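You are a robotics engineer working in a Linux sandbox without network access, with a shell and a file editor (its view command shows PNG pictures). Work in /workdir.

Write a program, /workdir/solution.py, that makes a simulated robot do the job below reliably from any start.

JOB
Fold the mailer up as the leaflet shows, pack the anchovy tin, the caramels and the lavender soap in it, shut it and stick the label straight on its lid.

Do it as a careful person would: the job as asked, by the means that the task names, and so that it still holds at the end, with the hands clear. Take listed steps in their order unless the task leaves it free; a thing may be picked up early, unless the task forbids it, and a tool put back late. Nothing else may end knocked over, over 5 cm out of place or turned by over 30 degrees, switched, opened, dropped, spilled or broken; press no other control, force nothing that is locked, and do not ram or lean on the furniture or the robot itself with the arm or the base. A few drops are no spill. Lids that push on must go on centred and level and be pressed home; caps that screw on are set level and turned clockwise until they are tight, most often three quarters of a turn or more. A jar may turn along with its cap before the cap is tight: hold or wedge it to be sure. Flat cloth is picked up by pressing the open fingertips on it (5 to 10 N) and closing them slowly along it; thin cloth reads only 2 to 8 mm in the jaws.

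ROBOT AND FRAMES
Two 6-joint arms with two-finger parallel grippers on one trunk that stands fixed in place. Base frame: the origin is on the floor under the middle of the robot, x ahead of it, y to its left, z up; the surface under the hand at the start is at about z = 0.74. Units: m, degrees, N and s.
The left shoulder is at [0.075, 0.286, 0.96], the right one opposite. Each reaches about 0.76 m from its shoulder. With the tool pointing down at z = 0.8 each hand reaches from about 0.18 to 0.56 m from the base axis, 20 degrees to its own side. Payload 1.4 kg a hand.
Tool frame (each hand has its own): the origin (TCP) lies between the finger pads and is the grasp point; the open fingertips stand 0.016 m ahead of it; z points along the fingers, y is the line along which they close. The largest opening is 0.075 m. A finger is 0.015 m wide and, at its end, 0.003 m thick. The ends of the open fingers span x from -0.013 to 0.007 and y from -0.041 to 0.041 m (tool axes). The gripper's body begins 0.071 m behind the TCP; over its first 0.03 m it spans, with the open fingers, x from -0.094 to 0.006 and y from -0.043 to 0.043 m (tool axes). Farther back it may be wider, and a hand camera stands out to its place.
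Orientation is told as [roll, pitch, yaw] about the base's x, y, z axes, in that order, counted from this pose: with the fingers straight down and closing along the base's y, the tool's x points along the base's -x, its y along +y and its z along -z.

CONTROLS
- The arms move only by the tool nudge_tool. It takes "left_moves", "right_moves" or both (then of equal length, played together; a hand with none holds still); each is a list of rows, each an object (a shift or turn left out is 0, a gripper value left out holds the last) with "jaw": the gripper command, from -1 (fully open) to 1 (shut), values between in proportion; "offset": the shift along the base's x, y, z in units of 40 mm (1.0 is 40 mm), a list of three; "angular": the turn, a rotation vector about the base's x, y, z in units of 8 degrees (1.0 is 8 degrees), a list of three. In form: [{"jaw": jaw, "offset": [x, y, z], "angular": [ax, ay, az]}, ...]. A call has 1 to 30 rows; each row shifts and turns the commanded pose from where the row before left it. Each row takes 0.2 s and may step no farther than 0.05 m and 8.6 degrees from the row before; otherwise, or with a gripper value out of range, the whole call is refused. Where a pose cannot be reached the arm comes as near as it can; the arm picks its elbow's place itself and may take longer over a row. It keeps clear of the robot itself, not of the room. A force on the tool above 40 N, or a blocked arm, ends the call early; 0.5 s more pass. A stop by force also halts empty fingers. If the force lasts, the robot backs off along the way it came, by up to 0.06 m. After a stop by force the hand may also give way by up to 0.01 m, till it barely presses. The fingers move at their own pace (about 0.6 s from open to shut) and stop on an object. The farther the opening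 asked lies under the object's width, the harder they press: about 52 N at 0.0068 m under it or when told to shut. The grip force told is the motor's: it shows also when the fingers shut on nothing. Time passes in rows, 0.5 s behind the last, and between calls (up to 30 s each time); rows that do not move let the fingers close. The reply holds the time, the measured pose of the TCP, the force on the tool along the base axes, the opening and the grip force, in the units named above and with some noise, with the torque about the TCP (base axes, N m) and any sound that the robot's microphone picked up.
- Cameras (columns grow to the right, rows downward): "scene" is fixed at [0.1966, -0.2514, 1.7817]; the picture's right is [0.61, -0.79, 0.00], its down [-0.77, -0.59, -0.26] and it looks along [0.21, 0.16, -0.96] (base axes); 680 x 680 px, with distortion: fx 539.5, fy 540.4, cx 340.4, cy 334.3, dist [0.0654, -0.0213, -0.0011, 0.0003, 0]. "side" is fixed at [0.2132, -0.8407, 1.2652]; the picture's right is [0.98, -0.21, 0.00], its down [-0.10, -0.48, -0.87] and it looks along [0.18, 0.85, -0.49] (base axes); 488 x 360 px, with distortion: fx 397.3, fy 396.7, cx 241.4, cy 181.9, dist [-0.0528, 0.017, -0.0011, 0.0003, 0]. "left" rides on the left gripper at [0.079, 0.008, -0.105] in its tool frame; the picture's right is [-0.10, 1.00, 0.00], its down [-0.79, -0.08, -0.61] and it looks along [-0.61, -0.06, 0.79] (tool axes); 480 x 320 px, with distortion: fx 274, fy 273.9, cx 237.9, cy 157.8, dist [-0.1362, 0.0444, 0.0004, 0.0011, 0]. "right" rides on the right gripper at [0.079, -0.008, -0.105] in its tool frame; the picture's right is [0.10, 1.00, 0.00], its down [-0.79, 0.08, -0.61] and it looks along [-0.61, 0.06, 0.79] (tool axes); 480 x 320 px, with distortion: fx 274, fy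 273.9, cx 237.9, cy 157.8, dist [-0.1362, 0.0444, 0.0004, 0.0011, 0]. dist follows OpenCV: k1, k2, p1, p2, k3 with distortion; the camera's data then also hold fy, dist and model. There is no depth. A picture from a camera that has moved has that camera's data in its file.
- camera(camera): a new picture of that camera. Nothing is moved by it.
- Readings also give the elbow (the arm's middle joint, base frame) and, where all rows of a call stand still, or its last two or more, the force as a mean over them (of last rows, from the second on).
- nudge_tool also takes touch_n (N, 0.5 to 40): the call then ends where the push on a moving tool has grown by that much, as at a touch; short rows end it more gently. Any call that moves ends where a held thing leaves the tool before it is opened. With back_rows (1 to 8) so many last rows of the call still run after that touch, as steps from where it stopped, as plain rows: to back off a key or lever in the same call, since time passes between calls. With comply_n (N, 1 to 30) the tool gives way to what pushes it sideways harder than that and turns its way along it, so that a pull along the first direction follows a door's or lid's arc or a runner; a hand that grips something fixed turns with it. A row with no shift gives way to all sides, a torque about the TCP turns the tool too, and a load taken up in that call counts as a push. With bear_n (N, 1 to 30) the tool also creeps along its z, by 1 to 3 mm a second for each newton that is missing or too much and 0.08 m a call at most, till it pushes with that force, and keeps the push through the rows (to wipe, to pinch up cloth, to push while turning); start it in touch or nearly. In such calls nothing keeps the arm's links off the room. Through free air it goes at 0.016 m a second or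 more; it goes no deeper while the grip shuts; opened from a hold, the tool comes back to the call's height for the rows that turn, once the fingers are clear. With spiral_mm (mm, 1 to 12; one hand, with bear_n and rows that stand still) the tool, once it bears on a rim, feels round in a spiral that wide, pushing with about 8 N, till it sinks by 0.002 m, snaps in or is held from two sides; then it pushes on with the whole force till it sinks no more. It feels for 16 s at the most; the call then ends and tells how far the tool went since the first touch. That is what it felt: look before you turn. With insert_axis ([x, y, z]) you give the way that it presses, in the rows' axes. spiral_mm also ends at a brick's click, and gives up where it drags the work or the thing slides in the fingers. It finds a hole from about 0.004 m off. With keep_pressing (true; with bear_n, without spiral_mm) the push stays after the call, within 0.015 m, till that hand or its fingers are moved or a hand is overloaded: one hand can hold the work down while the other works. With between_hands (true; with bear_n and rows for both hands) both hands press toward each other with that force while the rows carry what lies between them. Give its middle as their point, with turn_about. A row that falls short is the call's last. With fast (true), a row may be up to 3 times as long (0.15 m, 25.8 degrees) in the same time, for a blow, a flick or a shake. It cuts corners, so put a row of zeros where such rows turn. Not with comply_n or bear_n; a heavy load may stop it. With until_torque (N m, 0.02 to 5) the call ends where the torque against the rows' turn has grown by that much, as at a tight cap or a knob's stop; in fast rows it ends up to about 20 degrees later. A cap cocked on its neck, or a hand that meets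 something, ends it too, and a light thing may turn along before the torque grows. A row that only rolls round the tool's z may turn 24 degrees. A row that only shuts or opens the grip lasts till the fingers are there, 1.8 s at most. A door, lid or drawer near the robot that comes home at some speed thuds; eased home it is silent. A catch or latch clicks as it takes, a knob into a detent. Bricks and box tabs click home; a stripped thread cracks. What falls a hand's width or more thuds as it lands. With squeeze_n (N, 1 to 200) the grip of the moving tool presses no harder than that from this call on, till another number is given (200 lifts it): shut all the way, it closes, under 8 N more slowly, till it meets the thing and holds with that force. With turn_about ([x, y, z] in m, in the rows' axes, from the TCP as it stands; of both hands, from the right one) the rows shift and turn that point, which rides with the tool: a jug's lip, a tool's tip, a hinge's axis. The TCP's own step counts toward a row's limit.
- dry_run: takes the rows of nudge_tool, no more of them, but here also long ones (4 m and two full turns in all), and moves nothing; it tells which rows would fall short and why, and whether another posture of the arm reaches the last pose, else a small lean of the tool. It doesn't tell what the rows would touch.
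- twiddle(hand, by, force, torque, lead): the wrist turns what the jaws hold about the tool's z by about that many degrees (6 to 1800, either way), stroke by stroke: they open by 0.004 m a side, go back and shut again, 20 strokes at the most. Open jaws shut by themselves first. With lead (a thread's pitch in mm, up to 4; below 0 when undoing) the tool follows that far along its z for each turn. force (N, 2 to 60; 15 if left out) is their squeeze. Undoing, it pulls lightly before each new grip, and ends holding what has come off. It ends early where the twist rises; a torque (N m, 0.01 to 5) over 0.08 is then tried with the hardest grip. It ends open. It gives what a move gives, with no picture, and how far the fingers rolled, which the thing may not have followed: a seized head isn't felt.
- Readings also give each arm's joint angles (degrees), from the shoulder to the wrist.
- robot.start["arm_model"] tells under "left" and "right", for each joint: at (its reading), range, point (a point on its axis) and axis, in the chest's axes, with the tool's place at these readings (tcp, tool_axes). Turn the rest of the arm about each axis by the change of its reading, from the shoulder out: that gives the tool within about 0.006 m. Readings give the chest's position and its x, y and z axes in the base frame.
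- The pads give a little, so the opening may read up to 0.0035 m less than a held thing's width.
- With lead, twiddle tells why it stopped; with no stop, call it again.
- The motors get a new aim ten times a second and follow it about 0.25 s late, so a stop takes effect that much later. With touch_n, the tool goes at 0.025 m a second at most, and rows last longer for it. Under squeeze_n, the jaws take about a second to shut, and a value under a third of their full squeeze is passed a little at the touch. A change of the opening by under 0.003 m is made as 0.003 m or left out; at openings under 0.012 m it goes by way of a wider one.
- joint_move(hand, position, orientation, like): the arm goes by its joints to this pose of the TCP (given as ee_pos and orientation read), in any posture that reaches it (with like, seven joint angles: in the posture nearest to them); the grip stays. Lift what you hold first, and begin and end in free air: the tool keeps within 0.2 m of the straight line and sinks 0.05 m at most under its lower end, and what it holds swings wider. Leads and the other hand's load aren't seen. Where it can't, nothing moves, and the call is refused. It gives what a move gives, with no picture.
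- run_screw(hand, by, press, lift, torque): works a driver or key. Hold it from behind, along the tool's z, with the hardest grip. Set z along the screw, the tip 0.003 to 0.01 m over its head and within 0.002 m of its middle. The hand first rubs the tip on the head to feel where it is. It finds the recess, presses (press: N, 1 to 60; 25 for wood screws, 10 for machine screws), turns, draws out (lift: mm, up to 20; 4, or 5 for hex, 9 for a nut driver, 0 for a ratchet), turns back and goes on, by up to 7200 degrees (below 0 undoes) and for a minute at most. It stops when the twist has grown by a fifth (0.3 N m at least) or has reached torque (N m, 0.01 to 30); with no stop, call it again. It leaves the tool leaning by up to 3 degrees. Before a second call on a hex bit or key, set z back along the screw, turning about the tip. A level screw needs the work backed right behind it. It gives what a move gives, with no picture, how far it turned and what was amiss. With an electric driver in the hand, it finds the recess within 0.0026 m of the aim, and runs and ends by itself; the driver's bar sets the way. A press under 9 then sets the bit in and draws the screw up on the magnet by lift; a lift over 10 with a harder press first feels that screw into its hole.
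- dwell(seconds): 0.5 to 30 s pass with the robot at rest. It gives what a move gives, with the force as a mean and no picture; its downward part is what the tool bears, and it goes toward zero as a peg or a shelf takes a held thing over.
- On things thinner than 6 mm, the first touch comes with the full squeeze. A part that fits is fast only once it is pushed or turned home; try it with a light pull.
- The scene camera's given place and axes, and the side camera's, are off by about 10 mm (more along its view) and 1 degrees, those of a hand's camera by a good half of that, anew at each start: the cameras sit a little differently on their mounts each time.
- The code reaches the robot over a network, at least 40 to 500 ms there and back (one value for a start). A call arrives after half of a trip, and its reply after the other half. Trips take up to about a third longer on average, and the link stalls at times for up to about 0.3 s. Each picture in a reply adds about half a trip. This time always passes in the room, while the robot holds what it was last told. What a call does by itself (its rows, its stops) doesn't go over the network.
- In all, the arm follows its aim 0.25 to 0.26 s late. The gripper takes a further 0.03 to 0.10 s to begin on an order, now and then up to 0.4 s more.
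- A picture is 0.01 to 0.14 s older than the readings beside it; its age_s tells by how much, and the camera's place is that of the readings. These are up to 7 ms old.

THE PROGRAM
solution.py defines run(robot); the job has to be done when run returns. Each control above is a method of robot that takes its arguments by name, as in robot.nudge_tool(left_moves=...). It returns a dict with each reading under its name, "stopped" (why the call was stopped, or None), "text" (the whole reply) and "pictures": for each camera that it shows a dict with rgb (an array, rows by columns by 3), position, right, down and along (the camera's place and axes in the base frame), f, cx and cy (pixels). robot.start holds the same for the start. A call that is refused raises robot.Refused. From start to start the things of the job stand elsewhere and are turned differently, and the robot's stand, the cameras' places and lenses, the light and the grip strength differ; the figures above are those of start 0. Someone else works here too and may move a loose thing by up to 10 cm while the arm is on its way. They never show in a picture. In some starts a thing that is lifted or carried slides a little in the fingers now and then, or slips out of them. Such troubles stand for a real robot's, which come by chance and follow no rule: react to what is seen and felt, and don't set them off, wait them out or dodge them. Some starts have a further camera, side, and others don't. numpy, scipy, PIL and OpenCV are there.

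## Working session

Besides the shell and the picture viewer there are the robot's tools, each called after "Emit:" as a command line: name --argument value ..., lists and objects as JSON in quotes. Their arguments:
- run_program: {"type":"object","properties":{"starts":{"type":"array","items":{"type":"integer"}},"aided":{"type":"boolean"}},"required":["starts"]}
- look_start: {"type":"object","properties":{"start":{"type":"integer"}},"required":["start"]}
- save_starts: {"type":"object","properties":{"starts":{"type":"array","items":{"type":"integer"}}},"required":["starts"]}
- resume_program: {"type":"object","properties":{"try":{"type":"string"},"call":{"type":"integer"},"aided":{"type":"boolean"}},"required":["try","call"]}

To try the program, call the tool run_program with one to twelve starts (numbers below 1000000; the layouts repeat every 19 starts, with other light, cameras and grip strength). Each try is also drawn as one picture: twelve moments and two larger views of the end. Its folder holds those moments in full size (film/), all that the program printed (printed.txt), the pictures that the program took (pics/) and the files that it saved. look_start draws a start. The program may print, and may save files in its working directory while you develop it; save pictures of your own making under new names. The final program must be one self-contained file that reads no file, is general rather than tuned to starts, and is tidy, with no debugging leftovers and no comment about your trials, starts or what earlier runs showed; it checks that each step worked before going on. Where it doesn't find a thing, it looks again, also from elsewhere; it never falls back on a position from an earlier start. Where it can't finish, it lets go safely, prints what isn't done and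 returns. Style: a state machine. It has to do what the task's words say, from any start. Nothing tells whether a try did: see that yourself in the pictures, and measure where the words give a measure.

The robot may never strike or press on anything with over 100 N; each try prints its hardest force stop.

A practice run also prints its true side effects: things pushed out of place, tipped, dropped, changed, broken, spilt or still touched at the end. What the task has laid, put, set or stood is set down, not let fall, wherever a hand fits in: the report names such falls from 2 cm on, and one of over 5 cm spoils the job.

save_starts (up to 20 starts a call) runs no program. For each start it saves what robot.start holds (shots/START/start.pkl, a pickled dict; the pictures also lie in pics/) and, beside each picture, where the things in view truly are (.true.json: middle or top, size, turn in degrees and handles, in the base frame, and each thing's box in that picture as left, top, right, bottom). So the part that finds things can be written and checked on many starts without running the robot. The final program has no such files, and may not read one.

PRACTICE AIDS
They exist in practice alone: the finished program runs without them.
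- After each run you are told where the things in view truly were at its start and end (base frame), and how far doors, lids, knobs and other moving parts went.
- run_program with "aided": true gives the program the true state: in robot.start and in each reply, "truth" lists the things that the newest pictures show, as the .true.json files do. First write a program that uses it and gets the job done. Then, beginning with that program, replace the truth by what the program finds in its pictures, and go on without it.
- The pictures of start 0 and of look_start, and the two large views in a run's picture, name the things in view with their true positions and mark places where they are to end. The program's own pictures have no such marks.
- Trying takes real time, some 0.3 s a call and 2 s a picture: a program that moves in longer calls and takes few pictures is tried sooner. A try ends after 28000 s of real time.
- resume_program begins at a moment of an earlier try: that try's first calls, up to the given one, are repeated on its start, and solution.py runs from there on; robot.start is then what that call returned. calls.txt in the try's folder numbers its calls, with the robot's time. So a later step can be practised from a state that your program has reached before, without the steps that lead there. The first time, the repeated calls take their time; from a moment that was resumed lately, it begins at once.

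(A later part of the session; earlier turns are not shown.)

```bash
cd /workdir; for s in 6 14 15 17; do echo "## $s"; f=runs/098_start$s/trace.txt; n=$(grep -n '== roll the right' $f | head -1 | cut -d: -f1); m=$(grep -n 'not found: mailer' $f | head -1 | cut -d: -f1); sed -n "$((n-4)),${m}p" $f | cut -c1-200 | head -70; done
```

```text
## 6
  [593] locate mailer 595 0.91
  [593] SEE mailer  390 -22 y0.0 err 0 -0 0.0 RT=14(4) RI=14(23) 0.4s
--- snapshot at call 593
  [593] rooms [22. 22.]
  [593] == roll the right side in ('right', 8)
  [594] room l 12
  [598] locate mailer 315 0.94
  [598] SEE mailer  390 -22 y-0.0 err 0 -0 -0.0 RI=14(23) 0.2s
  [601] drawn l [-38.  100.6  58.2] miss [9.  0.4 0.8] felt [  1.4  -0.9 -10.1]
  [606] drawn l [  3.4 101.3  56.8] miss [-2.4 -0.3  1.2] felt [ -1.    0.2 -18. ]
  [607] drawn l [  3.6 101.6  54.7] miss [-2.6 -0.6  2.3] felt [ -1.    0.2 -17.8]
  [608] room r 26
  [611] locate mailer 203 0.84
  [611] SEE mailer  391 -22 y-0.3 err 1 -1 -0.3 F=91(91) B=92(92) LW=3(-1) RT=13(4) RI=13(23) 0.1s
  [613] rolled [150, 76, 189, 37] 0.055 r [  -7.  -168.7   59.6] miss [-1.  -0.8 -3.1] felt [ 0.3  0.8 -0.2]
  [614] rolled [122, 85, 161, 46] 0.055 r [  -7.3 -139.    69.1] miss [-0.7 -2.5 -3.6] felt [-0.1  0.5 -0.3]
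  [615] rolled [92, 85, 131, 46] 0.055 r [  -9.4 -110.7   68.2] miss [ 1.4 -0.8 -2.7] felt [ 0.3  2.4 -1.8]
  [616] rolled [85, 76, 118, 44] 0.0456 r [ -9.4 -97.4  60.7] miss [ 1.4 -4.1 -0.7] felt [-1.1  0.4 -4.8]
  [617] rolled [81, 66, 108, 42] 0.0367 r [-12.9 -91.9  44.9] miss [ 4.9 -2.6  9.1] felt [-1.9 -0.5 -4.8]
  [618] rolled [77, 55, 103, 38] 0.0308 r [-21.9 -87.8  34.3] miss [13.9 -2.2 12.2] felt [-0.6 -1.1 -3.8]
  [619] rolled [74, 43, 103, 34] 0.0308 r [-21.2 -85.7  29.1] miss [15.2 -2.8  9.4] felt [ 0.4 -1.4 -2.4]
  [620] rolled [75, 31, 103, 30] 0.0285 r [-13.5 -85.7  22. ] miss [17.5 -3.3  8.5] felt [ 2.2 -1.4 -1.9]
  [622] pressed 10 0.0382 [-3.3  0.6 25.2] r [-31.4 -83.6  73.9] miss [ 3.4 -0.4 -0.9] felt [  6.3   1.7 -32.9]
  [624] pinched 0.009 r [-28.8 -93.9  79.1] miss [ 0.8 -0.1  1.9] felt [-0.5 -0.4  1. ]
  [626] pinched 0.0101 r [-29.3 -91.3  80. ] miss [ 1.3 -2.7  0. ] felt [-0.5 -1.4  1.6]
  [627] pressed 10 0.0094 [-6.3 -4.8 16.4] r [-29.8 -91.5  77.1] miss [ 1.8 -2.5 -2.1] felt [-0.  -0.3 -9.3]
  [628] pressed 17 0.0094 [-10.1  -5.5  21.8] r [-30.3 -90.6  75.7] miss [ 2.3 -3.4 -0.7] felt [  1.3   0.5 -19.8]
  [629] pressed 24 0.0094 [-9.7 -5.  26.6] r [-31.6 -91.   72.5] miss [ 3.6 -3.   2.5] felt [  1.5   1.2 -27.4]
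  [631] pressed 14 0.016 [-3.7 -1.9 15.5] r [-28.4 -88.7  72. ] miss [ 0.4 -5.3  1. ] felt [  1.1  -0.2 -17.7]
  [632] pressed 20 0.016 [-4.  -2.4 21.6] r [-28.8 -88.7  71.6] miss [ 0.8 -5.3  1.4] felt [  1.3   0.4 -23.9]
  [633] pressed 26 0.0164 [-4.5 -3.3 25.9] r [-30.3 -88.9  69.6] miss [ 2.3 -5.1  3.4] felt [  2.4   1.1 -31.2]
  [634] pressed 31 0.0164 [-4.6 -3.2 29.5] r [-31.9 -89.4  66.9] miss [ 3.9 -4.6  6.1] felt [  2.7   1.5 -36.3]
  [635] pressed 35 0.0164 [-5.  -3.9 31.8] r [-32.9 -90.   66.1] miss [ 4.9 -4.   6.9] felt [  2.9   1.9 -40.3]
  [638] pressed 10 0.0382 [-4.1 -0.3 25.1] r [-33.3 -83.2  71.3] miss [ 5.3 -0.8  1.7] felt [  0.8  -1.1 -20.3]
  [640] pinched 0.0086 r [-30.1 -94.2  77.4] miss [2.1 0.2 3.6] felt [ 0.2 -0.2  0.2]
  [642] pinched 0.0086 r [-30.3 -91.9  79.1] miss [ 2.3 -2.1  0.9] felt [-1.5 -1.9  4.5]
  [643] pressed 10 0.009 [-8.3 -5.3 16.8] r [-30.4 -91.1  76.4] miss [ 2.4 -2.9 -1.4] felt [-0.1 -0.6 -8.3]
  [644] pressed 17 0.0101 [-8.7 -5.7 18.4] r [-30.1 -90.8  72.7] miss [ 2.1 -3.2  2.3] felt [  1.1   0.6 -20.3]
  [645] pressed 24 0.0101 [-7.4 -5.4 26.4] r [-31.5 -90.3  71.2] miss [ 3.5 -3.7  3.8] felt [  1.8   1.1 -28.4]
  [647] pressed 14 0.0164 [-5.9 -1.9 16. ] r [-29.2 -88.6  71.5] miss [ 1.2 -5.4  1.5] felt [  2.4   0.  -19.4]
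  [648] pressed 20 0.0164 [-6.1 -2.2 20.6] r [-29.6 -88.6  71.2] miss [ 1.6 -5.4  1.8] felt [  2.5   0.6 -25.3]
  [649] pressed 26 0.0164 [-4.5 -1.1 26.6] r [-30.4 -89.4  69.1] miss [ 2.4 -4.6  3.9] felt [  2.5   1.3 -31.1]
  [650] pressed 31 0.0168 [-5.1 -3.2 30. ] r [-32.1 -90.3  66.8] miss [ 4.1 -3.7  6.2] felt [  2.8   1.9 -35.9]
  [651] pressed 35 0.0168 [-6.4 -4.4 33.1] r [-33.5 -90.6  65.9] miss [ 5.5 -3.4  7.1] felt [  3.2   2.1 -40.4]
  [658] room l 90
  [661] room r 85
  [666] locate mailer 571 0.84
  [666] SEE mailer  391 -22 y2.1 err 1 0 0.1 B=89 LW=-1(-1) RO=52(52) RT=47(42) RI=72(76) 0.3s
  [666] scan right outer 52 56 3
  [666] scan right top 47 48 2
  [666] scan right inner 72 72 -1
  [666] scan front 90 88 -2
  [666] scan back 89 88 -2
  [666] scan left front ear 86 84 1
  [666] scan left back ear 86 88 -1
  [666] locate mailer 571 0.84
  [666] SEE mailer  391 -22 y2.1 err 1 0 0.1 L=-2 RT=48(42) RI=70(76) 0.3s
--- snapshot at call 666
  [666] rooms [22. 22.]
  [666] == roll the right side in ('right', 8)
  [667] room l -11
  [671] locate mailer 273 0.81
  [671] SEE mailer  392 -22 y1.4 err 1 -0 -0.6 B=85(84) RW=-2 0.2s
  [675] drawn l [  8.4 100.8  56.3] miss [-7.4  0.2  1.7] felt [ -1.9   1.5 -16. ]
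  [676] drawn l [  8.2 101.1  53.9] miss [-7.2 -0.1  3.1] felt [ -3.3   2.4 -15.8]
  [677] room r 68
  [680] locate mailer 169 0.78
  [680] SEE mailer  393 -22 y0.1 err 2 -1 0.1 B=92(92) RT=48(42) 0.1s
  [683] rolled [150, 82, 195, 36] 0.064 r [  -5.5 -173.    60.3] miss [-2.5  0.5 -1.3] felt [-0.2  0.  -0. ]
  [684] rolled [118, 94, 166, 42] 0.071 r [  -6.3 -142.7   68.8] miss [-1.7  0.7 -0.8] felt [0.2 0.2 0.2]
## 14
  [616] locate mailer 551 0.97
  [616] SEE mailer  383 -10 y-0.4 err -13 -1 -0.4 RT=13(10) RI=15(18) 0.3s
--- snapshot at call 616
  [616] rooms [22. 22.]
  [616] == roll the right side in ('right', 8)
  [617] room l 12
  [621] locate mailer 327 0.96
  [621] SEE mailer  383 -10 y-0.5 err -13 -1 -0.5 0.2s
  [624] drawn l [-36.5 101.5  58.5] miss [ 7.5 -0.5  0.5] felt [ 1.9 -1.4 -9.5]
  [629] drawn l [  3.3 102.4  56.8] miss [-2.3 -1.4  1.2] felt [ -0.2  -0.6 -17.9]
  [630] drawn l [  2.5 100.9  55. ] miss [-1.5  0.1  2. ] felt [ -1.6   0.9 -17.7]
  [631] room r 24
  [634] locate mailer 149 0.87
  [634] SEE mailer  382 -10 y-0.6 err -12 -2 -0.6 F=89(88) B=92(92) RI=13(18) 0.2s
  [637] rolled [150, 76, 189, 37] 0.055 r [  -7.2 -166.2   57.9] miss [-0.8 -3.3 -1.4] felt [-0.7 -1.4  1.6]
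  [638] rolled [122, 85, 161, 46] 0.0548 r [  -5.5 -147.1   62.7] miss [-2.5  5.6  2.8] felt [ 0.2  3.3 -0.2]
  [639] rolled [92, 85, 131, 46] 0.0545 r [  -5.9 -122.9   64.6] miss [-2.1 11.4  0.9] felt [ 3.1 11.  -8.3]
  [640] rolled [85, 76, 118, 44] 0.0475 r [ -15.3 -115.4   44.6] miss [ 7.3 13.9 15.4] felt [ 1.8  8.7 -8. ]
  [641] rolled [81, 66, 108, 42] 0.035 r [ -35.9 -103.6   23.4] miss [27.9  9.1 30.6] felt [ 0.2 -0.9  2.6]
  [642] rolled [77, 55, 103, 38] 0.0318 r [ -43.5 -107.7   13.5] miss [35.5 17.7 33. ] felt [ 1.4  2.2 -1.2]
  [643] rolled [74, 43, 103, 34] 0.032 r [ -31.1 -131.7   11.6] miss [25.1 43.2 26.9] felt [ 1.3  7.2 -7. ]
  [644] rolled [75, 31, 103, 30] 0.029 r [ -12.7 -148.4   16.1] miss [16.7 59.4 14.4] felt [-4.8  9.1 13.1]
  [646] pressed 10 0.037 [ -3.7 -14.8  22.7] r [ -36.6 -130.8   59.8] miss [ 8.6 46.8 13.2] felt [ -4.   12.9 -21. ]
  [648] pinched 0.0003 r [ -35.3 -124.5   67.6] miss [ 7.3 30.5 13.4] felt [-4.5  7.7  9.1]
  [650] pinched 0.0 r [ -34.  -127.1   71.1] miss [ 6.  33.1  8.9] felt [-5.   8.8  6.3]
  [651] pressed 10 0.0 [ -3.7 -13.4   9.7] r [ -38.6 -128.2   60.4] miss [10.6 34.2 14.6] felt [-4.5  9.6 -2.4]
  [652] pressed 17 0.0 [ -5.4 -14.9  13.7] r [ -39.3 -127.6   59.2] miss [11.3 33.6 15.8] felt [ -2.9  10.3 -13.4]
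  [653] pressed 24 0.0 [ -2.5 -11.7  19.1] r [ -40.2 -127.2   57.7] miss [12.2 33.2 17.3] felt [ -1.5  10.8 -24.6]
  [655] pressed 14 0.0155 [ -4.4 -12.2  13.5] r [ -40.1 -130.2   59.6] miss [12.1 36.2 13.4] felt [ -0.8  10.7 -17.5]
  [656] pressed 20 0.0155 [ -4.9 -12.6  19.4] r [ -40.5 -130.1   59. ] miss [12.5 36.1 14. ] felt [ -0.4  11.2 -24.2]
  [657] pressed 26 0.0155 [ -4.4 -11.2  23.4] r [ -41.  -129.9   58. ] miss [13.  35.9 15. ] felt [  0.1  11.6 -32. ]
  [658] pressed 31 0.0152 [ -5.7 -11.2  27.4] r [ -42.7 -129.6   54.8] miss [14.7 35.6 18.2] felt [  1.8  11.4 -42.2]
  [659] pressed 35 0.015 [-4.6 -9.9 29.3] r [ -44.  -130.4   52.8] miss [16.  36.4 20.2] felt [  1.9  11.9 -46.1]
  [662] pressed 10 0.0367 [-7.1 -8.4 30. ] r [ -43.7 -130.4   61.9] miss [15.7 46.4 11.1] felt [  3.7  13.1 -30.9]
  [664] pinched 0.0 r [ -42.  -123.3   64.7] miss [14.  29.3 16.3] felt [-0.3  7.2  5.8]
  [666] pinched 0.0 r [ -41.1 -126.2   67.8] miss [13.1 32.2 12.2] felt [-1.4  7.9  3.9]
  [667] pressed 10 0.0 [ -8.5 -13.7  11.7] r [ -43.4 -123.9   61.4] miss [15.4 29.9 13.6] felt [  1.    8.2 -10.3]
  [668] pressed 17 0.0 [ -7.9 -13.4  20.1] r [ -44.  -123.6   60.3] miss [16.  29.6 14.7] felt [  1.9   8.9 -19.9]
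  [669] pressed 24 0.0 [ -8.  -11.4  26.4] r [ -44.6 -123.7   59.2] miss [16.6 29.7 15.8] felt [  2.7   9.6 -29. ]
  [671] pressed 14 0.0155 [ -9.1 -11.2  17.5] r [ -44.1 -125.9   61.4] miss [16.1 31.9 11.6] felt [  3.9   9.2 -22.4]
  [672] pressed 20 0.0155 [-6.5 -9.8 21.3] r [ -44.5 -125.9   61. ] miss [16.5 31.9 12. ] felt [  4.3   9.8 -29.2]
  [673] pressed 26 0.015 [-7.5 -9.2 28.3] r [ -45.2 -125.3   59.5] miss [17.2 31.3 13.5] felt [  5.4   9.9 -38.7]
  [674] pressed 31 0.015 [-6.3 -9.2 28.3] r [ -46.8 -125.7   56.6] miss [18.8 31.7 16.4] felt [  5.7  10.2 -44.4]
  [675] pressed 35 0.015 [-4.8 -8.7 29.6] r [ -47.5 -125.8   55.5] miss [19.5 31.8 17.5] felt [  5.9  10.4 -48.9]
  [682] room l 88
  [685] room r 89
  [690] locate mailer 486 0.38
  [690] search mailer 0.76
  [690] locate mailer 436 0.90
  [690] SEE mailer  377 40 y-5.3 err -11 -3 -0.3 F=85(85) B=88(87) L=-2 LBE=94(91) RO=44 RT=35(16) RI=71(24) 2.2s
  [690] scan right outer 44 48 2
  [690] scan right top 35 32 3
  [690] scan right inner 71 0 62
  [690] scan front 85 84 -0
  [690] scan back 88 88 -2
  [690] scan left front ear 87 84 1
  [690] scan left back ear 94 88 7
  [690] locate mailer 482 0.96
  [690] SEE mailer  377 41 y-5.4 err -11 -2 -0.4 RBE=81 RW=5(5) RO=41 RT=35(16) RI=3(24) 0.3s
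--- snapshot at call 690
  [690] rooms [22. 22.]
  [690] == roll the right side in ('right', 8)
  [691] room l 13
  [695] locate mailer 299 0.96
  [695] SEE mailer  377 40 y-5.4 err -11 -3 -0.4 RI=4(24) 0.2s
  [698] drawn l [-40.9 100.   58.7] miss [11.9  1.   0.3] felt [ 2.7 -0.7 -9.6]
  [703] drawn l [ 9.2 99.  57. ] miss [-8.2  2.   1. ] felt [ -2.    1.8 -16.4]
  [704] drawn l [ 9.5 99.8 53.8] miss [-8.5  1.2  3.2] felt [ -4.1   2.6 -15.3]
  [705] room r 31
  [708] locate mailer 156 0.86
## 15
  [664] locate mailer 614 0.97
  [664] SEE mailer  380 13 y-0.2 err -12 -2 -0.2 RT=14(1) RI=16(27) 0.2s
--- snapshot at call 664
  [664] rooms [22. 22.]
  [664] == roll the right side in ('right', 8)
  [665] room l 12
  [669] locate mailer 350 0.96
  [669] SEE mailer  380 13 y-0.2 err -12 -2 -0.2 LBE=83(82) RI=16(27) 0.2s
  [672] drawn l [-37.7 100.4  59.3] miss [ 8.7  0.6 -0.3] felt [ 2.4 -0.4 -8.7]
  [677] drawn l [  1.4 102.1  57.1] miss [-0.4 -1.1  0.9] felt [  0.1  -0.6 -18.1]
  [678] drawn l [  1.9 101.3  55.6] miss [-0.9 -0.3  1.4] felt [ -0.6  -0.4 -18.8]
  [679] room r 24
  [682] locate mailer 180 0.87
  [682] SEE mailer  378 14 y-0.6 err -13 -2 0.4 F=89(90) B=91(92) LBE=83(78) LW=4(-1) RT=12(1) RI=14(27) 0.1s
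  [685] rolled [150, 76, 189, 37] 0.0551 r [  -6.2 -168.3   56.8] miss [-1.8 -1.2 -0.3] felt [-0.   0.6 -0.3]
  [686] rolled [122, 85, 161, 46] 0.0551 r [  -6.1 -139.4   68.5] miss [-1.9 -2.1 -3. ] felt [-0.2  0.4  0.1]
  [687] rolled [92, 85, 131, 46] 0.0551 r [  -8.6 -111.9   65.3] miss [0.6 0.4 0.2] felt [-0.3  2.3 -1.8]
  [688] rolled [85, 76, 118, 44] 0.0461 r [  -8.7 -101.9   60.6] miss [ 0.7  0.4 -0.6] felt [ 0.4  4.1 -7.7]
  [689] rolled [81, 66, 108, 42] 0.036 r [-13.4 -92.4  43.6] miss [ 5.4 -2.1 10.4] felt [-3.  -3.1 -1.6]
  [690] rolled [77, 55, 103, 38] 0.0302 r [-22.3 -90.3  33.4] miss [14.3  0.3 13.1] felt [-1.9 -3.  -0.7]
  [691] rolled [74, 43, 103, 34] 0.0302 r [-21.5 -87.6  28.5] miss [15.5 -0.9 10. ] felt [ 0.4 -1.4 -2.8]
  [692] rolled [75, 31, 103, 30] 0.0274 r [-12.1 -87.9  20.5] miss [16.1 -1.1 10. ] felt [ 1.2 -1.5 -0.4]
  [694] pressed 10 0.0378 [-6.   1.2 28. ] r [-38.4 -85.8  71.2] miss [10.4  1.8  1.8] felt [  9.4   3.3 -35.1]
  [696] pinched 0.0083 r [-30.3 -95.9  77.7] miss [2.3 1.9 3.3] felt [-0.5 -0.3  2.1]
  [698] pinched 0.0097 r [-30.1 -92.4  79.7] miss [ 2.1 -1.6  0.3] felt [ 0.6 -0.7  0.5]
  [699] pressed 10 0.0104 [-5.6 -4.5 14.4] r [-31.  -91.4  74.8] miss [ 3.  -2.6  0.2] felt [  2.7   0.9 -14.7]
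  [700] pressed 17 0.0112 [-8.5 -6.2 19.2] r [-31.3 -91.   73.3] miss [ 3.3 -3.   1.7] felt [  3.7   1.9 -23.8]
  [701] pressed 24 0.0112 [-5.2 -3.4 25.7] r [-32.1 -91.3  72.2] miss [ 4.1 -2.7  2.8] felt [  3.7   2.5 -30.5]
  [703] pressed 14 0.0155 [-4.1 -2.1 17.7] r [-30.4 -89.4  72.3] miss [ 2.4 -4.6  0.7] felt [  4.7   1.5 -23.1]
  [704] pressed 20 0.0155 [-3.1 -3.9 22. ] r [-30.5 -89.9  71.6] miss [ 2.5 -4.1  1.4] felt [  4.4   2.1 -28.2]
  [705] pressed 26 0.0155 [-4.5 -0.8 26.3] r [-31.9 -90.4  69.8] miss [ 3.9 -3.6  3.2] felt [  4.5   2.6 -34.2]
  [706] pressed 31 0.0155 [-2.5 -0.9 30. ] r [-34.5 -92.8  65.6] miss [ 6.5 -1.2  7.4] felt [  4.2   3.  -38.2]
  [707] pressed 35 0.0155 [-2.9 -1.6 32.7] r [-35.7 -92.4  65. ] miss [ 7.7 -1.6  8. ] felt [  4.9   3.3 -43. ]
  [710] pressed 10 0.0382 [-3.9  1.3 24.9] r [-32.2 -85.   70.8] miss [4.2 1.  2.2] felt [  0.5  -0.5 -19.3]
  [712] pinched 0.0086 r [-29.  -95.9  77.5] miss [1.  1.9 3.5] felt [-1.6 -0.6  3.1]
  [714] pinched 0.0086 r [-29.  -93.3  81.1] miss [ 1.  -0.7 -1.1] felt [-1.9 -1.6  2.9]
  [715] pressed 10 0.0094 [-7.7 -8.6 16.2] r [-29.4 -92.8  77.4] miss [ 1.4 -1.2 -2.4] felt [-1.1 -0.4 -7.5]
  [716] pressed 17 0.0094 [-5.7 -6.7 21.4] r [-30.1 -92.5  76.2] miss [ 2.1 -1.5 -1.2] felt [ -0.5   0.4 -15.8]
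  [717] pressed 24 0.0097 [-6.3 -6.7 25.9] r [-31.5 -92.6  74.2] miss [ 3.5 -1.4  0.8] felt [  0.1   1.1 -23.5]
  [719] pressed 14 0.0148 [-4.6 -3.8 15.3] r [-30.1 -90.8  72.5] miss [ 2.1 -3.2  0.5] felt [  2.1   0.9 -17.6]
  [720] pressed 20 0.0148 [-2.8 -3.3 21.4] r [-31.1 -90.1  71.6] miss [ 3.1 -3.9  1.4] felt [  2.6   1.3 -24.1]
  [721] pressed 26 0.0148 [-2.8 -1.9 26.1] r [-32.2 -90.9  70.4] miss [ 4.2 -3.1  2.6] felt [  2.5   1.8 -29.6]
  [722] pressed 31 0.0148 [-2.4 -1.5 30.3] r [-35.1 -93.4  65.6] miss [ 7.1 -0.6  7.4] felt [  2.2   2.2 -33.3]
  [723] pressed 35 0.0148 [-3.2 -3.7 34.4] r [-35.4 -93.3  65. ] miss [ 7.4 -0.7  8. ] felt [  2.4   2.6 -37.4]
  [730] room l 87
  [733] room r 78
  [738] locate mailer 517 0.93
  [738] SEE mailer  380 13 y1.2 err -12 -2 0.2 B=88(88) LBE=80(77) LW=-0(-1) RO=52(52) RT=34(43) RI=71(74) 0.3s
  [738] scan right outer 52 48 -1
  [738] scan right top 34 48 14
  [738] scan right inner 71 68 -2
  [738] scan front 89 88 2
  [738] scan back 88 88 -2
  [738] scan left front ear 85 80 5
  [738] scan left back ear 80 84 -1
  [738] locate mailer 551 0.92
  [738] SEE mailer  380 13 y1.3 err -12 -2 0.3 LFE=83(82) RT=48(43) RI=70(74) 0.3s
--- snapshot at call 738
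  [738] rooms [22. 22.]
  [738] == roll the right side in ('right', 8)
  [739] room l -10
  [743] locate mailer 227 0.93
  [743] SEE mailer  380 13 y1.0 err -12 -2 -0.0 B=84(83) L=-2(-1) 0.2s
  [746] drawn l [  5.7 101.5  57.4] miss [-4.7 -0.5  0.6] felt [ -0.1   0.2 -16.8]
  [747] drawn l [  5.2 100.5  54.7] miss [-4.2  0.5  2.3] felt [ -2.2   1.4 -17.2]
  [748] room r 62
  [751] locate mailer 133 0.91
  [751] SEE mailer  378 13 y0.5 err -12 -2 -0.5 B=91(92) LFE=85(83) RT=47(42) 0.1s
  [754] rolled [150, 82, 195, 36] 0.0644 r [  -7.1 -171.    60. ] miss [-0.9 -1.5 -1. ] felt [-0.5 -1.5  1.5]
  [755] rolled [118, 94, 166, 42] 0.0706 r [  -8.6 -141.6   68. ] miss [ 0.6 -0.4  0. ] felt [-0.5 -0.8  0.5]
## 17
  [547] locate mailer 621 0.96
  [547] SEE mailer  389 0 y0.4 err -6 -2 -0.6 RT=11(3) RI=13(21) 0.3s
--- snapshot at call 547
  [547] rooms [22. 22.]
  [547] == roll the right side in ('right', 8)
  [548] room l 12
  [552] locate mailer 339 0.96
  [552] SEE mailer  389 -0 y0.4 err -6 -2 -0.6 RI=13(21) 0.2s
  [555] drawn l [-37.  101.3  58.8] miss [ 8.  -0.3  0.2] felt [  1.1  -1.1 -10. ]
  [560] drawn l [  1.2 101.4  57.1] miss [-0.2 -0.4  0.9] felt [ -0.6  -0.  -18.2]
  [561] drawn l [  1.4 102.2  55.6] miss [-0.4 -1.2  1.4] felt [ -1.   -0.6 -19. ]
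  [562] room r 27
  [565] locate mailer 200 0.89
  [565] SEE mailer  388 1 y0.4 err -6 -2 -0.6 F=92(91) B=90(92) LBE=82(77) LW=3(-1) RFE=85 RT=11(3) RI=12(21) 0.1s
  [568] rolled [150, 76, 189, 37] 0.055 r [ -12.5 -168.7   53. ] miss [ 4.5 -0.8  3.5] felt [ 0.4  1.  -0.4]
  [569] rolled [122, 85, 161, 46] 0.055 r [ -11.6 -140.8   62. ] miss [ 3.6 -0.7  3.5] felt [-0.1  0.9 -0. ]
  [570] rolled [92, 85, 131, 46] 0.0548 r [ -12.  -112.9   62.5] miss [4.  1.4 3. ] felt [-0.   2.1 -0.6]
  [571] rolled [85, 76, 118, 44] 0.0457 r [ -11.8 -104.6   58.8] miss [3.8 3.1 1.2] felt [ 2.1  6.6 -9.3]
  [572] rolled [81, 66, 108, 42] 0.0365 r [-12.7 -90.9  50.9] miss [ 4.7 -3.6  3.1] felt [-0.6  0.8 -6.8]
  [573] rolled [77, 55, 103, 38] 0.0315 r [-17.7 -90.6  39. ] miss [9.7 0.6 7.5] felt [-1.3 -0.7 -2.8]
  [574] rolled [74, 43, 103, 34] 0.029 r [-17.6 -88.6  30.8] miss [11.6  0.1  7.7] felt [ 0.6 -0.2 -3.2]
  [575] rolled [75, 31, 103, 30] 0.029 r [ -9.  -89.3  23.6] miss [13.   0.3  6.9] felt [ 2.3 -0.3 -4.6]
  [577] pressed 10 0.0385 [-5.2  0.2 25.2] r [-36.  -86.2  70.9] miss [8.  2.2 2.1] felt [  6.9   2.1 -32.5]
  [579] pinched 0.0085 r [-30.9 -96.3  75.2] miss [2.9 2.3 5.8] felt [-1.4 -0.6  2.7]
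  [581] pinched 0.0092 r [-30.1 -93.   78.4] miss [ 2.1 -1.   1.6] felt [-1.6 -1.5  4.5]
  [582] pressed 10 0.0097 [-5.7 -7.5 12.4] r [-30.8 -93.3  73.9] miss [ 2.8 -0.7  1.1] felt [-2.8 -1.1 -2.4]
  [583] pressed 17 0.0097 [-5.  -9.4 20.3] r [-31.5 -92.9  73.2] miss [ 3.5 -1.1  1.8] felt [-2.4 -0.5 -9.7]
  [584] pressed 24 0.0097 [-5.1 -8.  25.6] r [-32.1 -93.1  72.4] miss [ 4.1 -0.9  2.6] felt [ -2.4   0.1 -16.2]
  [586] pressed 14 0.014 [-7.3 -6.3 18.9] r [-29.3 -89.3  72.5] miss [ 1.3 -4.7  0.5] felt [  2.4   1.  -14. ]
  [587] pressed 20 0.014 [-6.3 -7.3 23. ] r [-30.1 -89.1  72. ] miss [ 2.1 -4.9  1. ] felt [  2.3   1.3 -19.4]
  [588] pressed 26 0.0138 [-6.2 -6.3 28.5] r [-30.8 -89.2  70.9] miss [ 2.8 -4.8  2.1] felt [  1.9   1.6 -24.4]
  [589] pressed 31 0.0135 [-3.8 -6.4 31.7] r [-32.8 -90.6  67.2] miss [ 4.8 -3.4  5.8] felt [  1.4   1.9 -27.9]
  [590] pressed 35 0.0135 [-5.1 -7.5 32.9] r [-34.4 -91.3  66.1] miss [ 6.4 -2.7  6.9] felt [  1.7   2.3 -31.5]
  [593] pressed 10 0.0385 [-3.1 -1.4 23.6] r [-31.8 -86.4  71.3] miss [3.8 2.4 1.7] felt [ -0.1  -0.3 -19.3]
  [595] pinched 0.0085 r [-28.7 -95.7  75.3] miss [0.7 1.7 5.7] felt [-3.4 -1.3  4.3]
  [597] pinched 0.009 r [-27.8 -92.7  78.5] miss [-0.2 -1.3  1.5] felt [-2.9 -1.7  5.4]
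  [598] pressed 10 0.0095 [-4.3 -8.4 12.7] r [-28.5 -92.7  73.9] miss [ 0.5 -1.3  1.1] felt [-4.1 -1.4 -1.9]
  [599] pressed 17 0.0095 [ -5.9 -10.   21.7] r [-29.3 -92.4  73. ] miss [ 1.3 -1.6  2. ] felt [-3.7 -0.8 -9. ]
  [600] pressed 24 0.0095 [-5.2 -8.3 25.5] r [-30.  -92.7  72.1] miss [ 2.  -1.3  2.9] felt [ -3.8  -0.2 -15.5]
  [602] pressed 14 0.0132 [-4.3 -6.5 18.1] r [-28.2 -89.6  72.9] miss [ 0.2 -4.4  0.1] felt [ -0.5  -0.1 -11.2]
  [603] pressed 20 0.013 [-5.6 -5.4 22.8] r [-29.  -89.4  72.1] miss [ 1.  -4.6  0.9] felt [ -0.6   0.3 -16.7]
  [604] pressed 26 0.013 [-4.4 -7.5 25.1] r [-29.8 -89.7  71.4] miss [ 1.8 -4.3  1.6] felt [ -0.7   0.7 -21.6]
  [605] pressed 31 0.013 [-2.7 -7.5 30.3] r [-31.9 -90.8  67.5] miss [ 3.9 -3.2  5.5] felt [ -0.7   1.1 -25.8]
  [606] pressed 35 0.013 [-4.  -8.3 33.4] r [-32.6 -90.9  66.7] miss [ 4.6 -3.1  6.3] felt [ -0.6   1.5 -29.7]
  [613] room l 92
  [616] room r 82
  [621] locate mailer 457 0.92
  [621] SEE mailer  390 2 y2.8 err -6 -2 -0.2 F=90(89) B=87 LFE=86(82) LBE=84 RO=52(52) RT=36(43) RI=70(68) 0.4s
  [621] scan right outer 52 48 21
  [621] scan right top 36 48 9
  [621] scan right inner 70 68 1
  [621] scan front 90 92 3
  [621] scan back 87 84 2
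  [621] scan left front ear 86 84 0
  [621] scan left back ear 84 84 0
  [621] locate mailer 487 0.93
  [621] SEE mailer  390 2 y2.8 err -6 -2 -0.2 LFE=87(82) RT=48(43) RI=66(68) 0.3s
--- snapshot at call 621
  [621] rooms [22. 22.]
  [621] == roll the right side in ('right', 8)
  [622] room l -11
  [626] locate mailer 214 0.89
  [626] SEE mailer  390 1 y2.6 err -6 -3 -0.4 B=84(85) LFE=87(82) 0.2s
  [629] drawn l [  5.7 100.7  56.8] miss [-4.7  0.3  1.2] felt [ -1.5   1.1 -16.7]
  [630] drawn l [  4.4 101.8  54.7] miss [-3.4 -0.8  2.3] felt [ -2.2   0.8 -17.6]
  [631] room r 38
  [634] locate mailer 151 0.92
  [634] SEE mailer  390 2 y1.0 err -5 -2 0.0 F=92(91) B=89(92) L=2(-1) 0.1s
  [637] rolled [150, 82, 195, 36] 0.064 r [  -6.7 -173.4   59.3] miss [-1.3  0.9 -0.3] felt [-0.4 -0.   0.3]
  [638] rolled [118, 94, 166, 42] 0.071 r [  -5.3 -144.    67.8] miss [-2.7  2.   0.2] felt [ 0.5  1.4 -0.8]
```

```bash
cd /workdir/dev; cat lk2.py; cat rl2.py; cat lg.py; python lk2.py 098
```

```text
"""For each lock_side: truth T/I, walls, at each traced line"""
import sys,glob,re,pickle,numpy as np
sys.path.insert(0,'/workdir/dev')
from lg import *
for d in sorted(glob.glob('/workdir/runs/%s_*'%sys.argv[1])):
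    L={l['n']:l for l in stream(d+'/log.pkl')}
    side=None;out=[]
    for line in open(d+'/trace.txt'):
        m=re.search(r'== roll the (\w+)',line)
        if m:
            if out: print(' '.join(out))
            side=m[1];out=[d[-11:],side[0].upper()]
        elif '== ' in line: side=None
        m=re.match(r'\s*\[(\d+)\] (pinched|pressed \d+|rolled \[75)',line)
        if side and m:
            n=int(m[1]);r=L[n]['r'];T={NAMES[t['name']]:t['now'] for t in r.get('truth',[]) if t['name'] in NAMES}
            g=lambda k:'%.0f'%T[k] if k in T else '?'
            ck='*' if any('click' in L[k]['r']['text'] for k in (n,) ) else ''
            out.append(f"{m[2][0]+m[2][8:] if m[2][:3]=='pre' else m[2][:2]}:{g(side+' top')}/{g(side+' inner')}{ck}"+(f"({r[side+'_opening']*1e3:.1f})" if m[2]=='pinched' else '')+(f"[{g(side+' front ear')},{g(side+' back ear')}]" if m[2][0]=='r' else ''))
    if out: print(' '.join(out))
"""For each roll: tip y,z and O/T/I at the stops"""
import sys,glob,re,pickle,numpy as np
sys.path.insert(0,'/workdir/dev')
from lg import *
for pat in sys.argv[1:]:
  for d in sorted(glob.glob('/workdir/runs/%s*'%pat)):
    L={l['n']:l for l in stream(d+'/log.pkl')}
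    side=None;out=[]
    for line in open(d+'/trace.txt'):
        m=re.search(r'== roll the (\w+)',line)
        if m:
            if out: print(' '.join(out))
            side=m[1];out=[d[-11:].replace('_start','_').strip('/'),side[0].upper()]
        elif '== ' in line: side=None
        m=re.match(r'\s*\[(\d+)\] rolled \[(150|92|85|81|77|74|75)\b.*\] [\d.]+ [lr] \[(.*?)\] miss',line)
        if side and m:
            n=int(m[1]);r=L[n]['r'];T={NAMES[t['name']]:t['now'] for t in r.get('truth',[]) if t['name'] in NAMES}
            g=lambda k:'%.0f'%T[k] if k in T else '?'
            p=[float(x) for x in m[3].split()]
            out.append((f"({abs(p[1]):.0f},{p[2]:.0f})" if m[2]!='150' else '')+f"{g(side+' outer')}/{g(side+' top')}/{g(side+' inner')}")
    if out: print(' '.join(out))
import pickle,sys,glob,numpy as np
sys.path.insert(0,'/workdir/dev')
from rig2 import *
def LOG(run): return stream(glob.glob(f'/workdir/runs/{run}*')[0]+'/log.pkl')
def tr(l,names): 
    T={NAMES[t['name']]:t['now'] for t in l['r'].get('truth',[]) if t['name'] in NAMES}
    return ' '.join(f"{AB[c]}={T[c]:.0f}" for c in T if AB[c] in names)
if __name__=='__main__':
    L=LOG(sys.argv[1]);a,b=map(int,sys.argv[2:4]);h=sys.argv[4];names=sys.argv[5].split(',')
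    for l in L:
        r=l['r']
        if a<=l['n']<=b and l['name']!='camera':
            m=[t for t in r.get('truth',[]) if t['name']=='mailer']
            print(l['n'],l['name'][:5],np.array(r[h+'_ee_pos'])*1e3,'op %.1f g%.0f'%(r[h+'_opening']*1e3,r[h+'_grip_force']),'F',np.array(r[h+'_ft_force']).round(),tr(l,names),m and (np.array(m[0]['centre'])*1e3).round(),[x[:90] for x in r['text'].split('\n') if x.startswith(('heard','stopped')) or 'short' in x] or '')
/098_start1 R ro:98/59[90,90] p10:98/57 pi:70/110(8.5) pi:71/109(9.1) p10:75/105 p17:77/103 p24:80/100* p14:85/95 p20:87/94 p26:94/86
/098_start1 L ro:98/60[89,90] p10:98/57 pi:70/110(8.6) pi:72/108(9.3) p10:76/105 p17:78/102 p24:81/100* p14:89/92 p20:95/86 p26:95/86
098_start12 R ro:73/86[90,90] p10:78/76 pi:67/113(8.6) pi:69/111(8.8) p10:70/110 p17:70/110 p24:71/109 p14:82/98* p20:82/98 p26:85/95
098_start12 L ro:98/60[90,90] p10:98/58 pi:72/108(8.6) pi:80/100*(9.0) p10:81/100 p14:88/92 p20:90/91 p26:94/86
098_start14 R ro:14/12[?,?] p10:24/24 pi:24/27(0.3) pi:24/28(0.0) p10:29/35 p17:29/36 p24:29/38 p14:31/40 p20:31/41 p26:31/42 p31:31/44 p35:31/45 p10:25/37 pi:24/37(0.0) pi:24/38(0.0) p10:28/44 p17:29/44 p24:32/43 p14:33/44 p20:33/44 p26:33/46 p31:33/47 p35:33/47
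098_start14 R ro:19/10[?,89] p10:30/23 pi:27/18(0.0) pi:24/13(0.0) p10:28/14 p17:31/13 p10:28/? pi:30/3(0.0) pi:32/4(0.0) p10:40/8 p17:40/8 p24:39/8 p14:42/12 p20:43/12 p26:44/13 p31:45/14 p35:45/14
098_start15 R ro:32/127[90,90] p10:37/116 pi:56/123(8.3) pi:58/122(9.7) p10:60/120 p17:60/119 p24:60/119 p14:66/114 p20:66/114 p26:67/113 p31:67/113 p35:68/112 p10:76/76 pi:63/117(8.6) pi:64/116(8.6) p10:65/115 p17:65/115 p24:65/115 p14:69/111 p20:70/111 p26:70/110 p31:70/110 p35:70/110
098_start15 R ro:-5/138[89,89]
098_start16 R ro:73/86[90,90] p10:79/74 pi:68/112(8.7) pi:69/111(8.8) p10:70/110 p17:76/104 p24:78/102 p14:80/99 p20:80/99 p26:84/95
098_start16 L ro:98/62[90,90] p10:98/58 pi:71/109(8.7) pi:73/107(9.2) p10:75/105 p17:76/104 p24:77/103 p14:86/95 p20:92/88 p26:94/86
098_start17 R ro:76/83[90,90] p10:78/76 pi:68/112(8.5) pi:69/111(9.2) p10:68/112 p17:68/112 p24:68/112 p14:68/112 p20:67/113 p26:67/113 p31:66/114 p35:66/114 p10:78/77 pi:69/111(8.5) pi:69/111(9.0) p10:68/112 p17:68/112 p24:68/112 p14:68/112 p20:68/112 p26:67/113 p31:67/113 p35:67/113
098_start17 R ro:-4/139[90,?] p10:38/119 pi:58/122(9.0) pi:56/122(12.0) p10:59/120 p17:60/120 p24:60/119 p14:60/120 p20:60/120 p26:60/119 p31:60/119 p35:60/119 p10:43/115 pi:57/122(9.2) pi:58/121(9.5) p10:60/120 p17:60/120 p24:60/120 p14:64/115 p20:64/115 p26:64/115 p31:65/115 p35:65/115
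098_start17 R ro:-6/140[89,?] p10:39/120 pi:58/122(9.0) pi:59/120(11.0) p10:60/120 p17:60/119 p24:60/119 p14:58/122 p20:59/121 p26:59/120 p31:60/120 p35:60/120 p10:44/111 pi:58/122(9.0) pi:59/120(9.7) p10:60/120 p17:60/119 p24:60/119 p14:69/111 p20:69/111 p26:69/111 p31:69/111
098_start17 R ro:-3/136[90,89]
098_start18 R ro:84/74[89,90] p10:92/62 pi:75/106(8.7) pi:76/104(9.3) p10:79/102 p17:80/100* p14:82/97 p20:86/93 p26:94/87
098_start18 L ro:98/61[90,90] p10:98/59 pi:74/106(8.7) pi:81/100*(9.3) p10:81/100
/098_start3 R ro:71/86[90,90] p10:78/77 pi:68/112(8.5) pi:69/111(8.9) p10:70/110 p17:70/110 p24:70/110 p14:82/97* p20:85/96 p26:93/87
/098_start3 L ro:98/61[90,89] p10:98/58 pi:72/109(8.5) pi:80/100*(9.2) p10:81/100 p14:91/89 p20:94/86 p26:94/86
/098_start6 R ro:18/137[90,90] p10:15/135 pi:53/125(9.0) pi:56/122(10.1) p10:59/121 p17:59/120 p24:60/120 p14:65/113 p20:66/112 p26:67/111 p31:68/110 p35:69/109 p10:78/73 pi:62/118(8.6) pi:61/119(8.6) p10:61/118 p17:62/118 p24:63/117 p14:68/110 p20:69/109 p26:69/109 p31:70/109 p35:70/109
/098_start6 R ro:-2/138[89,90] p10:35/121 pi:57/122(9.0) pi:56/122(12.5) p10:59/120 p17:60/120 p24:60/119 p14:68/112 p20:68/112 p26:68/112 p31:68/112 p35:68/112 p10:48/110 pi:58/122(9.0) pi:60/120(10.1) p10:60/119 p17:60/119 p24:61/119 p14:68/112 p20:68/112 p26:68/112 p31:68/112 p35:68/112
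/098_start6 R ro:-3/136[89,89]
/098_start7 R ro:76/83[89,90] p10:78/76 pi:68/112(8.7) pi:69/111(8.8) p10:71/109 p17:71/109 p24:71/109 p14:82/98* p20:85/96 p26:94/86
/098_start7 L ro:98/59[89,90] p10:98/58 pi:72/108(8.8) pi:80/100*(9.6) p10:80/100 p14:92/89 p20:94/86 p26:94/86
```

```bash
cd /workdir; cat src/b_mailer.py; ls runs | tail -40
```

```text
# ---------------------------------------------------------------- the things
# The mailer's own frame: origin under the middle of the floor panel, x toward the lid, y to the left, z up.

CARD = 0.0028
UP = np.array([0.0, 0.0, 1.0])


def mirrored(half):
    return half + [(x, -y) for x, y in half[::-1]]


def cut_blank():
    """Each panel as (parent, point on its crease, direction away from the crease, outline on the flat blank)."""
    notch = [(-120.8 + 11 * np.cos(a), 11 * np.sin(a)) for a in np.radians([22, 56, 90])]
    tuck = [(236.8, 81.5), (274, 81.5), (286, 77), (292.8, 62)]
    ear = [(61, 95), (61, 148), (103.5, 148), (117.8, 122.5), (119, 95)]
    wing = [(124, 87.5), (128, 100), (136.8, 112), (173.5, 140), (210.5, 140), (229.5, 87.5)]
    panels = {
        "floor": (None, (0, 0), (1, 0), mirrored([(-59, 98.3), (59, 98.3)])),
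        "front": ("floor", (-59, 0), (-1, 0), mirrored(notch + [(-120.8, 95), (-59, 95)])),
        "back": ("floor", (59, 0), (1, 0), mirrored([(59, 95), (122.2, 95)])),
        "lid": ("back", (122.2, 0), (1, 0), mirrored([(122.2, 87.5), (236.8, 87.5)])),
        "tuck": ("lid", (236.8, 0), (1, 0), mirrored(tuck)),
    }
    for hand, s in SIDE.items():
        sided = {
            "front ear": ("front", 95, [(-x, y) for x, y in ear]),
            "back ear": ("back", 95, ear),
            "wing": ("lid", 87.5, wing),
            "outer": ("floor", 98.3, [(-59.8, 98.3), (-59.8, 161.3), (59.8, 161.3), (59.8, 98.3)]),
            "top": (hand + " outer", 161.3, [(-56, 161.3), (-56, 168.2), (56, 168.2), (56, 161.3)]),
            "inner": (hand + " top", 168.2, [(-56, 168.2), (-53, 227), (53, 227), (56, 168.2)]),
        }
        for name, (parent, crease, outline) in sided.items():
            panels[f"{hand} {name}"] = (parent, (0, s * crease), (0, s), [(x, s * y) for x, y in outline])
    return {name: (parent, np.r_[np.array(point) / 1000, CARD / 2], np.r_[out, 0.0], np.array(outline) / 1000)
            for name, (parent, point, out, outline) in panels.items()}


PANELS = cut_blank()


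def folded(angles):
    """For each panel, the pose that takes points of the flat blank to their folded place."""
    poses = {None: np.eye(4)}
    for name, (parent, point, out, _) in PANELS.items():
        R = turn(np.array([out[1], -out[0], 0]) * np.radians(angles.get(name, 0.0)))
        poses[name] = poses[parent] @ frame(point - R @ point, R)
    return poses


def hinges(panel):
    """The creases between a panel and the floor."""
    return [] if panel == "floor" else [panel] + hinges(PANELS[panel][0])


def rectangle(length, width):
    return np.array([(1, 1), (-1, 1), (-1, -1), (1, -1)]) * [length / 2, width / 2]


CREASES = [name for name in PANELS if name != "floor"]
# Each good is lowered a little aside of its bed, clear of the one before, and leans away from the nearest side wall.
GOODS = {
    "anchovy tin": {"size": (0.092, 0.048, 0.018), "hand": "left", "bed": 0.049, "aside": 0.0, "lean": 10},
    "caramels": {"size": (0.085, 0.042, 0.018), "hand": "left", "bed": -0.004, "aside": -0.009, "lean": 0},
    "lavender soap": {"size": (0.062, 0.040, 0.018), "hand": "right", "bed": -0.053, "aside": -0.006, "lean": -10},
}
LABEL = rectangle(0.092, 0.091)  # in the feeder's frame, whose x points from the label's free end into the feeder
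FEEDER, FEEDER_TOP = rectangle(0.118, 0.12) + [0.036, 0], 0.075
LEAFLET = frame(R=ry(-59))  # the sheet, in the frame of the middle of its lower edge
081_start5
082_start5
083_start5
084_start5
085_start5
086_start5
087_start5
088_start5
089_start5
090_start5
091_start5
092_start5
093_start5
094_start5
095_start0
095_start1
095_start10
095_start11
095_start13
095_start2
095_start3
095_start4
095_start6
095_start7
095_start8
095_start9
096_start6
097_start6
098_start1
098_start12
098_start13
098_start14
098_start15
098_start16
098_start17
098_start18
098_start3
098_start4
098_start6
098_start7
```

```bash
cd /workdir/dev; python rl2.py 098 097 096 095
```

```text
098_1 R 55/12/13 (105,71)90/16/16 (95,64)90/32/28 (93,46)86/89/30 (89,38)89/98/43 (86,28)89/98/53 (87,24)89/98/59
098_1 L 54/1/16 (111,64)90/8/22 (101,58)90/38/30 (92,44)88/98/28 (88,34)89/98/44 (87,26)89/98/53 (86,19)89/98/60
098_12 R 53/1/26 (111,66)88/7/38 (101,60)90/18/53 (91,49)90/55/64 (88,39)90/71/71 (86,30)89/72/78 (88,21)89/73/86
098_12 L 51/5/23 (109,66)90/8/26 (99,59)90/27/46 (92,46)89/80/44 (89,33)89/96/50 (86,29)89/98/51 (88,22)89/98/60
098_14 R 52/10/18 (123,65)75/0/-14 (115,45)70/2/-6 (104,23)64/9/2 (108,14)64/9/2 (132,12)59/12/9 (148,16)57/14/12
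098_14 R 48/16/24 (120,54)74/3/-17 (114,37)71/5/-10 (112,20)61/14/1 (118,10)60/16/2 (138,10)57/18/8 (153,13)55/19/10
098_15 R 51/1/27 (112,65)88/7/39 (102,61)90/15/58 (92,44)90/37/98 (90,33)88/36/113 (88,28)88/34/118 (88,20)90/32/127
098_15 R 50/42/73 (92,46)80/23/100 (91,47)82/6/119 (86,44)85/14/118 (84,46)88/-5/138
098_16 R 54/1/17 (112,65)90/6/23 (102,59)90/28/36 (92,51)90/67/38 (88,44)90/70/63 (87,33)90/71/78 (88,23)89/73/86
098_16 L 52/5/22 (110,64)90/9/27 (101,57)90/35/43 (92,42)87/84/44 (89,31)89/98/49 (87,25)89/98/53 (88,18)89/98/62
098_17 R 52/3/21 (113,62)90/9/31 (105,59)90/32/40 (91,51)90/66/45 (91,39)87/79/61 (89,31)88/78/74 (89,24)88/76/83
098_17 R 50/43/68 (93,48)80/22/102 (92,48)82/16/110 (88,44)85/21/112 (85,44)88/-4/139
098_17 R 50/30/76 (90,43)83/18/110 (89,44)85/11/120 (87,44)86/10/122 (84,44)88/-6/140
098_17 R 50/34/80 (92,47)81/18/106 (91,48)83/3/122 (88,45)86/12/121 (84,46)88/-3/136
098_18 R 55/1/19 (110,66)90/6/27 (101,61)90/24/39 (91,52)90/66/40 (89,32)88/85/65 (88,26)88/84/70 (87,22)89/84/74
098_18 L 51/5/24 (112,62)90/10/29 (103,58)90/37/38 (90,42)87/87/42 (88,32)89/98/49 (86,27)89/98/52 (88,21)89/98/61
098_3 R 54/1/16 (111,66)90/6/23 (101,61)90/25/33 (93,53)90/67/34 (87,48)90/69/55 (85,37)90/70/73 (87,27)90/71/86
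098_3 L 52/5/24 (111,63)90/10/31 (103,58)90/30/45 (93,42)87/86/45 (90,35)89/98/48 (87,28)89/98/53 (89,20)89/98/61
098_6 R 51/4/23 (111,68)86/8/31 (97,61)90/18/54 (92,45)90/20/110 (88,34)90/18/127 (86,29)89/16/132 (86,22)90/18/137
098_6 R 49/42/75 (92,46)79/28/95 (90,47)82/20/107 (86,43)85/23/110 (82,41)88/-2/138
098_6 R 50/35/81 (91,45)80/20/103 (90,47)81/7/117 (86,44)85/15/116 (83,44)88/-3/136
098_7 R 53/3/22 (110,65)90/7/28 (102,60)90/21/45 (92,49)90/66/47 (89,38)90/72/73 (89,25)88/77/78 (88,20)88/76/83
098_7 L 50/6/23 (108,66)90/8/25 (100,60)90/27/42 (92,48)90/82/41 (88,39)88/95/41 (86,33)89/98/48 (87,24)89/98/59
097_6 R 52/4/24 (109,65)88/8/31 (99,59)90/22/49 (89,48)90/66/51 (87,40)90/72/67 (84,33)89/74/74 (86,24)88/77/82
096_6 R 51/4/24 (110,66)86/9/34 (98,60)90/19/51 (90,47)90/60/61 (87,37)89/74/68 (84,32)89/75/74 (86,22)89/76/83
095_0 R 55/4/16 (110,67)90/9/20 (99,61)91/30/31 (93,48)90/83/32 (88,41)90/90/43 (86,36)90/92/49 (87,27)90/94/60
095_0 L 50/5/22 (109,65)90/8/26 (100,58)90/29/42 (92,46)90/82/40 (88,36)89/98/43 (86,31)89/98/48 (87,20)89/98/61
095_10 R 51/8/20 (109,67)90/10/22 (99,61)91/26/40 (92,52)90/65/43 (88,43)90/71/64 (86,34)90/77/69 (86,25)90/80/77
095_10 L 54/4/14 (110,66)90/10/20 (100,60)90/36/27 (91,46)90/95/25 (88,38)89/99/38 (85,32)89/99/46 (87,25)89/98/59
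095_11 R 52/5/26 (108,66)90/8/31 (98,58)90/28/51 (91,45)90/75/51 (89,38)90/87/56 (87,31)89/90/60 (86,22)89/90/68
095_11 L 52/5/25 (107,65)90/9/31 (98,59)90/26/50 (91,42)86/81/49 (88,33)89/95/54 (86,28)89/98/53 (87,21)89/98/61
095_2 R 53/4/22 (110,67)90/8/27 (99,60)90/32/42 (92,51)90/67/43 (89,40)90/77/66 (87,31)90/82/68 (88,23)90/88/72
095_2 L 51/6/20 (110,66)90/8/23 (101,60)90/26/41 (92,44)87/87/40 (88,32)89/98/49 (87,27)89/98/53 (88,20)89/98/62
095_3 R 51/4/26 (110,65)90/7/30 (100,58)91/26/50 (91,47)90/72/50 (88,36)90/86/57 (86,30)90/90/59 (88,21)90/92/66
095_3 L 52/1/26 (112,64)90/5/30 (102,58)90/28/49 (94,44)86/81/48 (90,33)89/96/52 (88,28)89/98/54 (90,21)89/98/62
095_6 R 52/4/24 (108,66)90/6/27 (98,59)91/24/48 (91,48)90/68/50 (87,41)89/75/61 (84,34)89/74/72 (86,23)89/72/86
095_6 R 49/41/67 (108,68)58/41/67 (102,51)61/40/75 (93,50)78/32/82 (90,52)84/22/92 (87,55)84/22/92
095_6 R 49/28/67 (109,67)57/28/67 (101,51)61/35/80 (93,50)78/25/90 (88,52)85/7/106 (86,55)85/11/103
095_6 R 49/22/67 (107,64)61/24/71 (100,51)63/31/84 (93,50)78/19/95 (89,52)85/6/107 (86,55)86/9/105
095_7 R 54/1/23 (109,67)90/5/29 (99,61)91/18/49 (93,49)90/64/52 (89,34)90/71/76 (86,27)90/73/79 (88,21)89/75/84
095_7 L 50/5/24 (110,63)90/8/28 (100,58)90/38/43 (93,44)87/88/42 (88,37)88/95/47 (86,33)89/98/48 (86,22)89/98/60
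095_8 R 52/7/20 (110,66)90/10/24 (100,60)91/30/38 (91,49)90/77/38 (88,40)90/88/48 (88,29)88/88/63 (88,23)89/91/68
095_8 L 51/7/21 (108,67)90/10/25 (99,60)90/30/41 (92,44)86/86/40 (89,34)89/98/47 (86,28)89/98/51 (88,20)89/98/60
095_9 R 50/3/25 (110,63)90/8/31 (101,58)92/30/43 (92,47)90/77/44 (88,39)90/87/52 (86,31)90/90/58 (86,25)90/90/66
095_9 L 52/1/27 (112,63)90/6/34 (103,57)90/37/48 (92,42)86/81/51 (90,33)88/90/59 (87,27)89/96/56 (88,19)89/98/62
```

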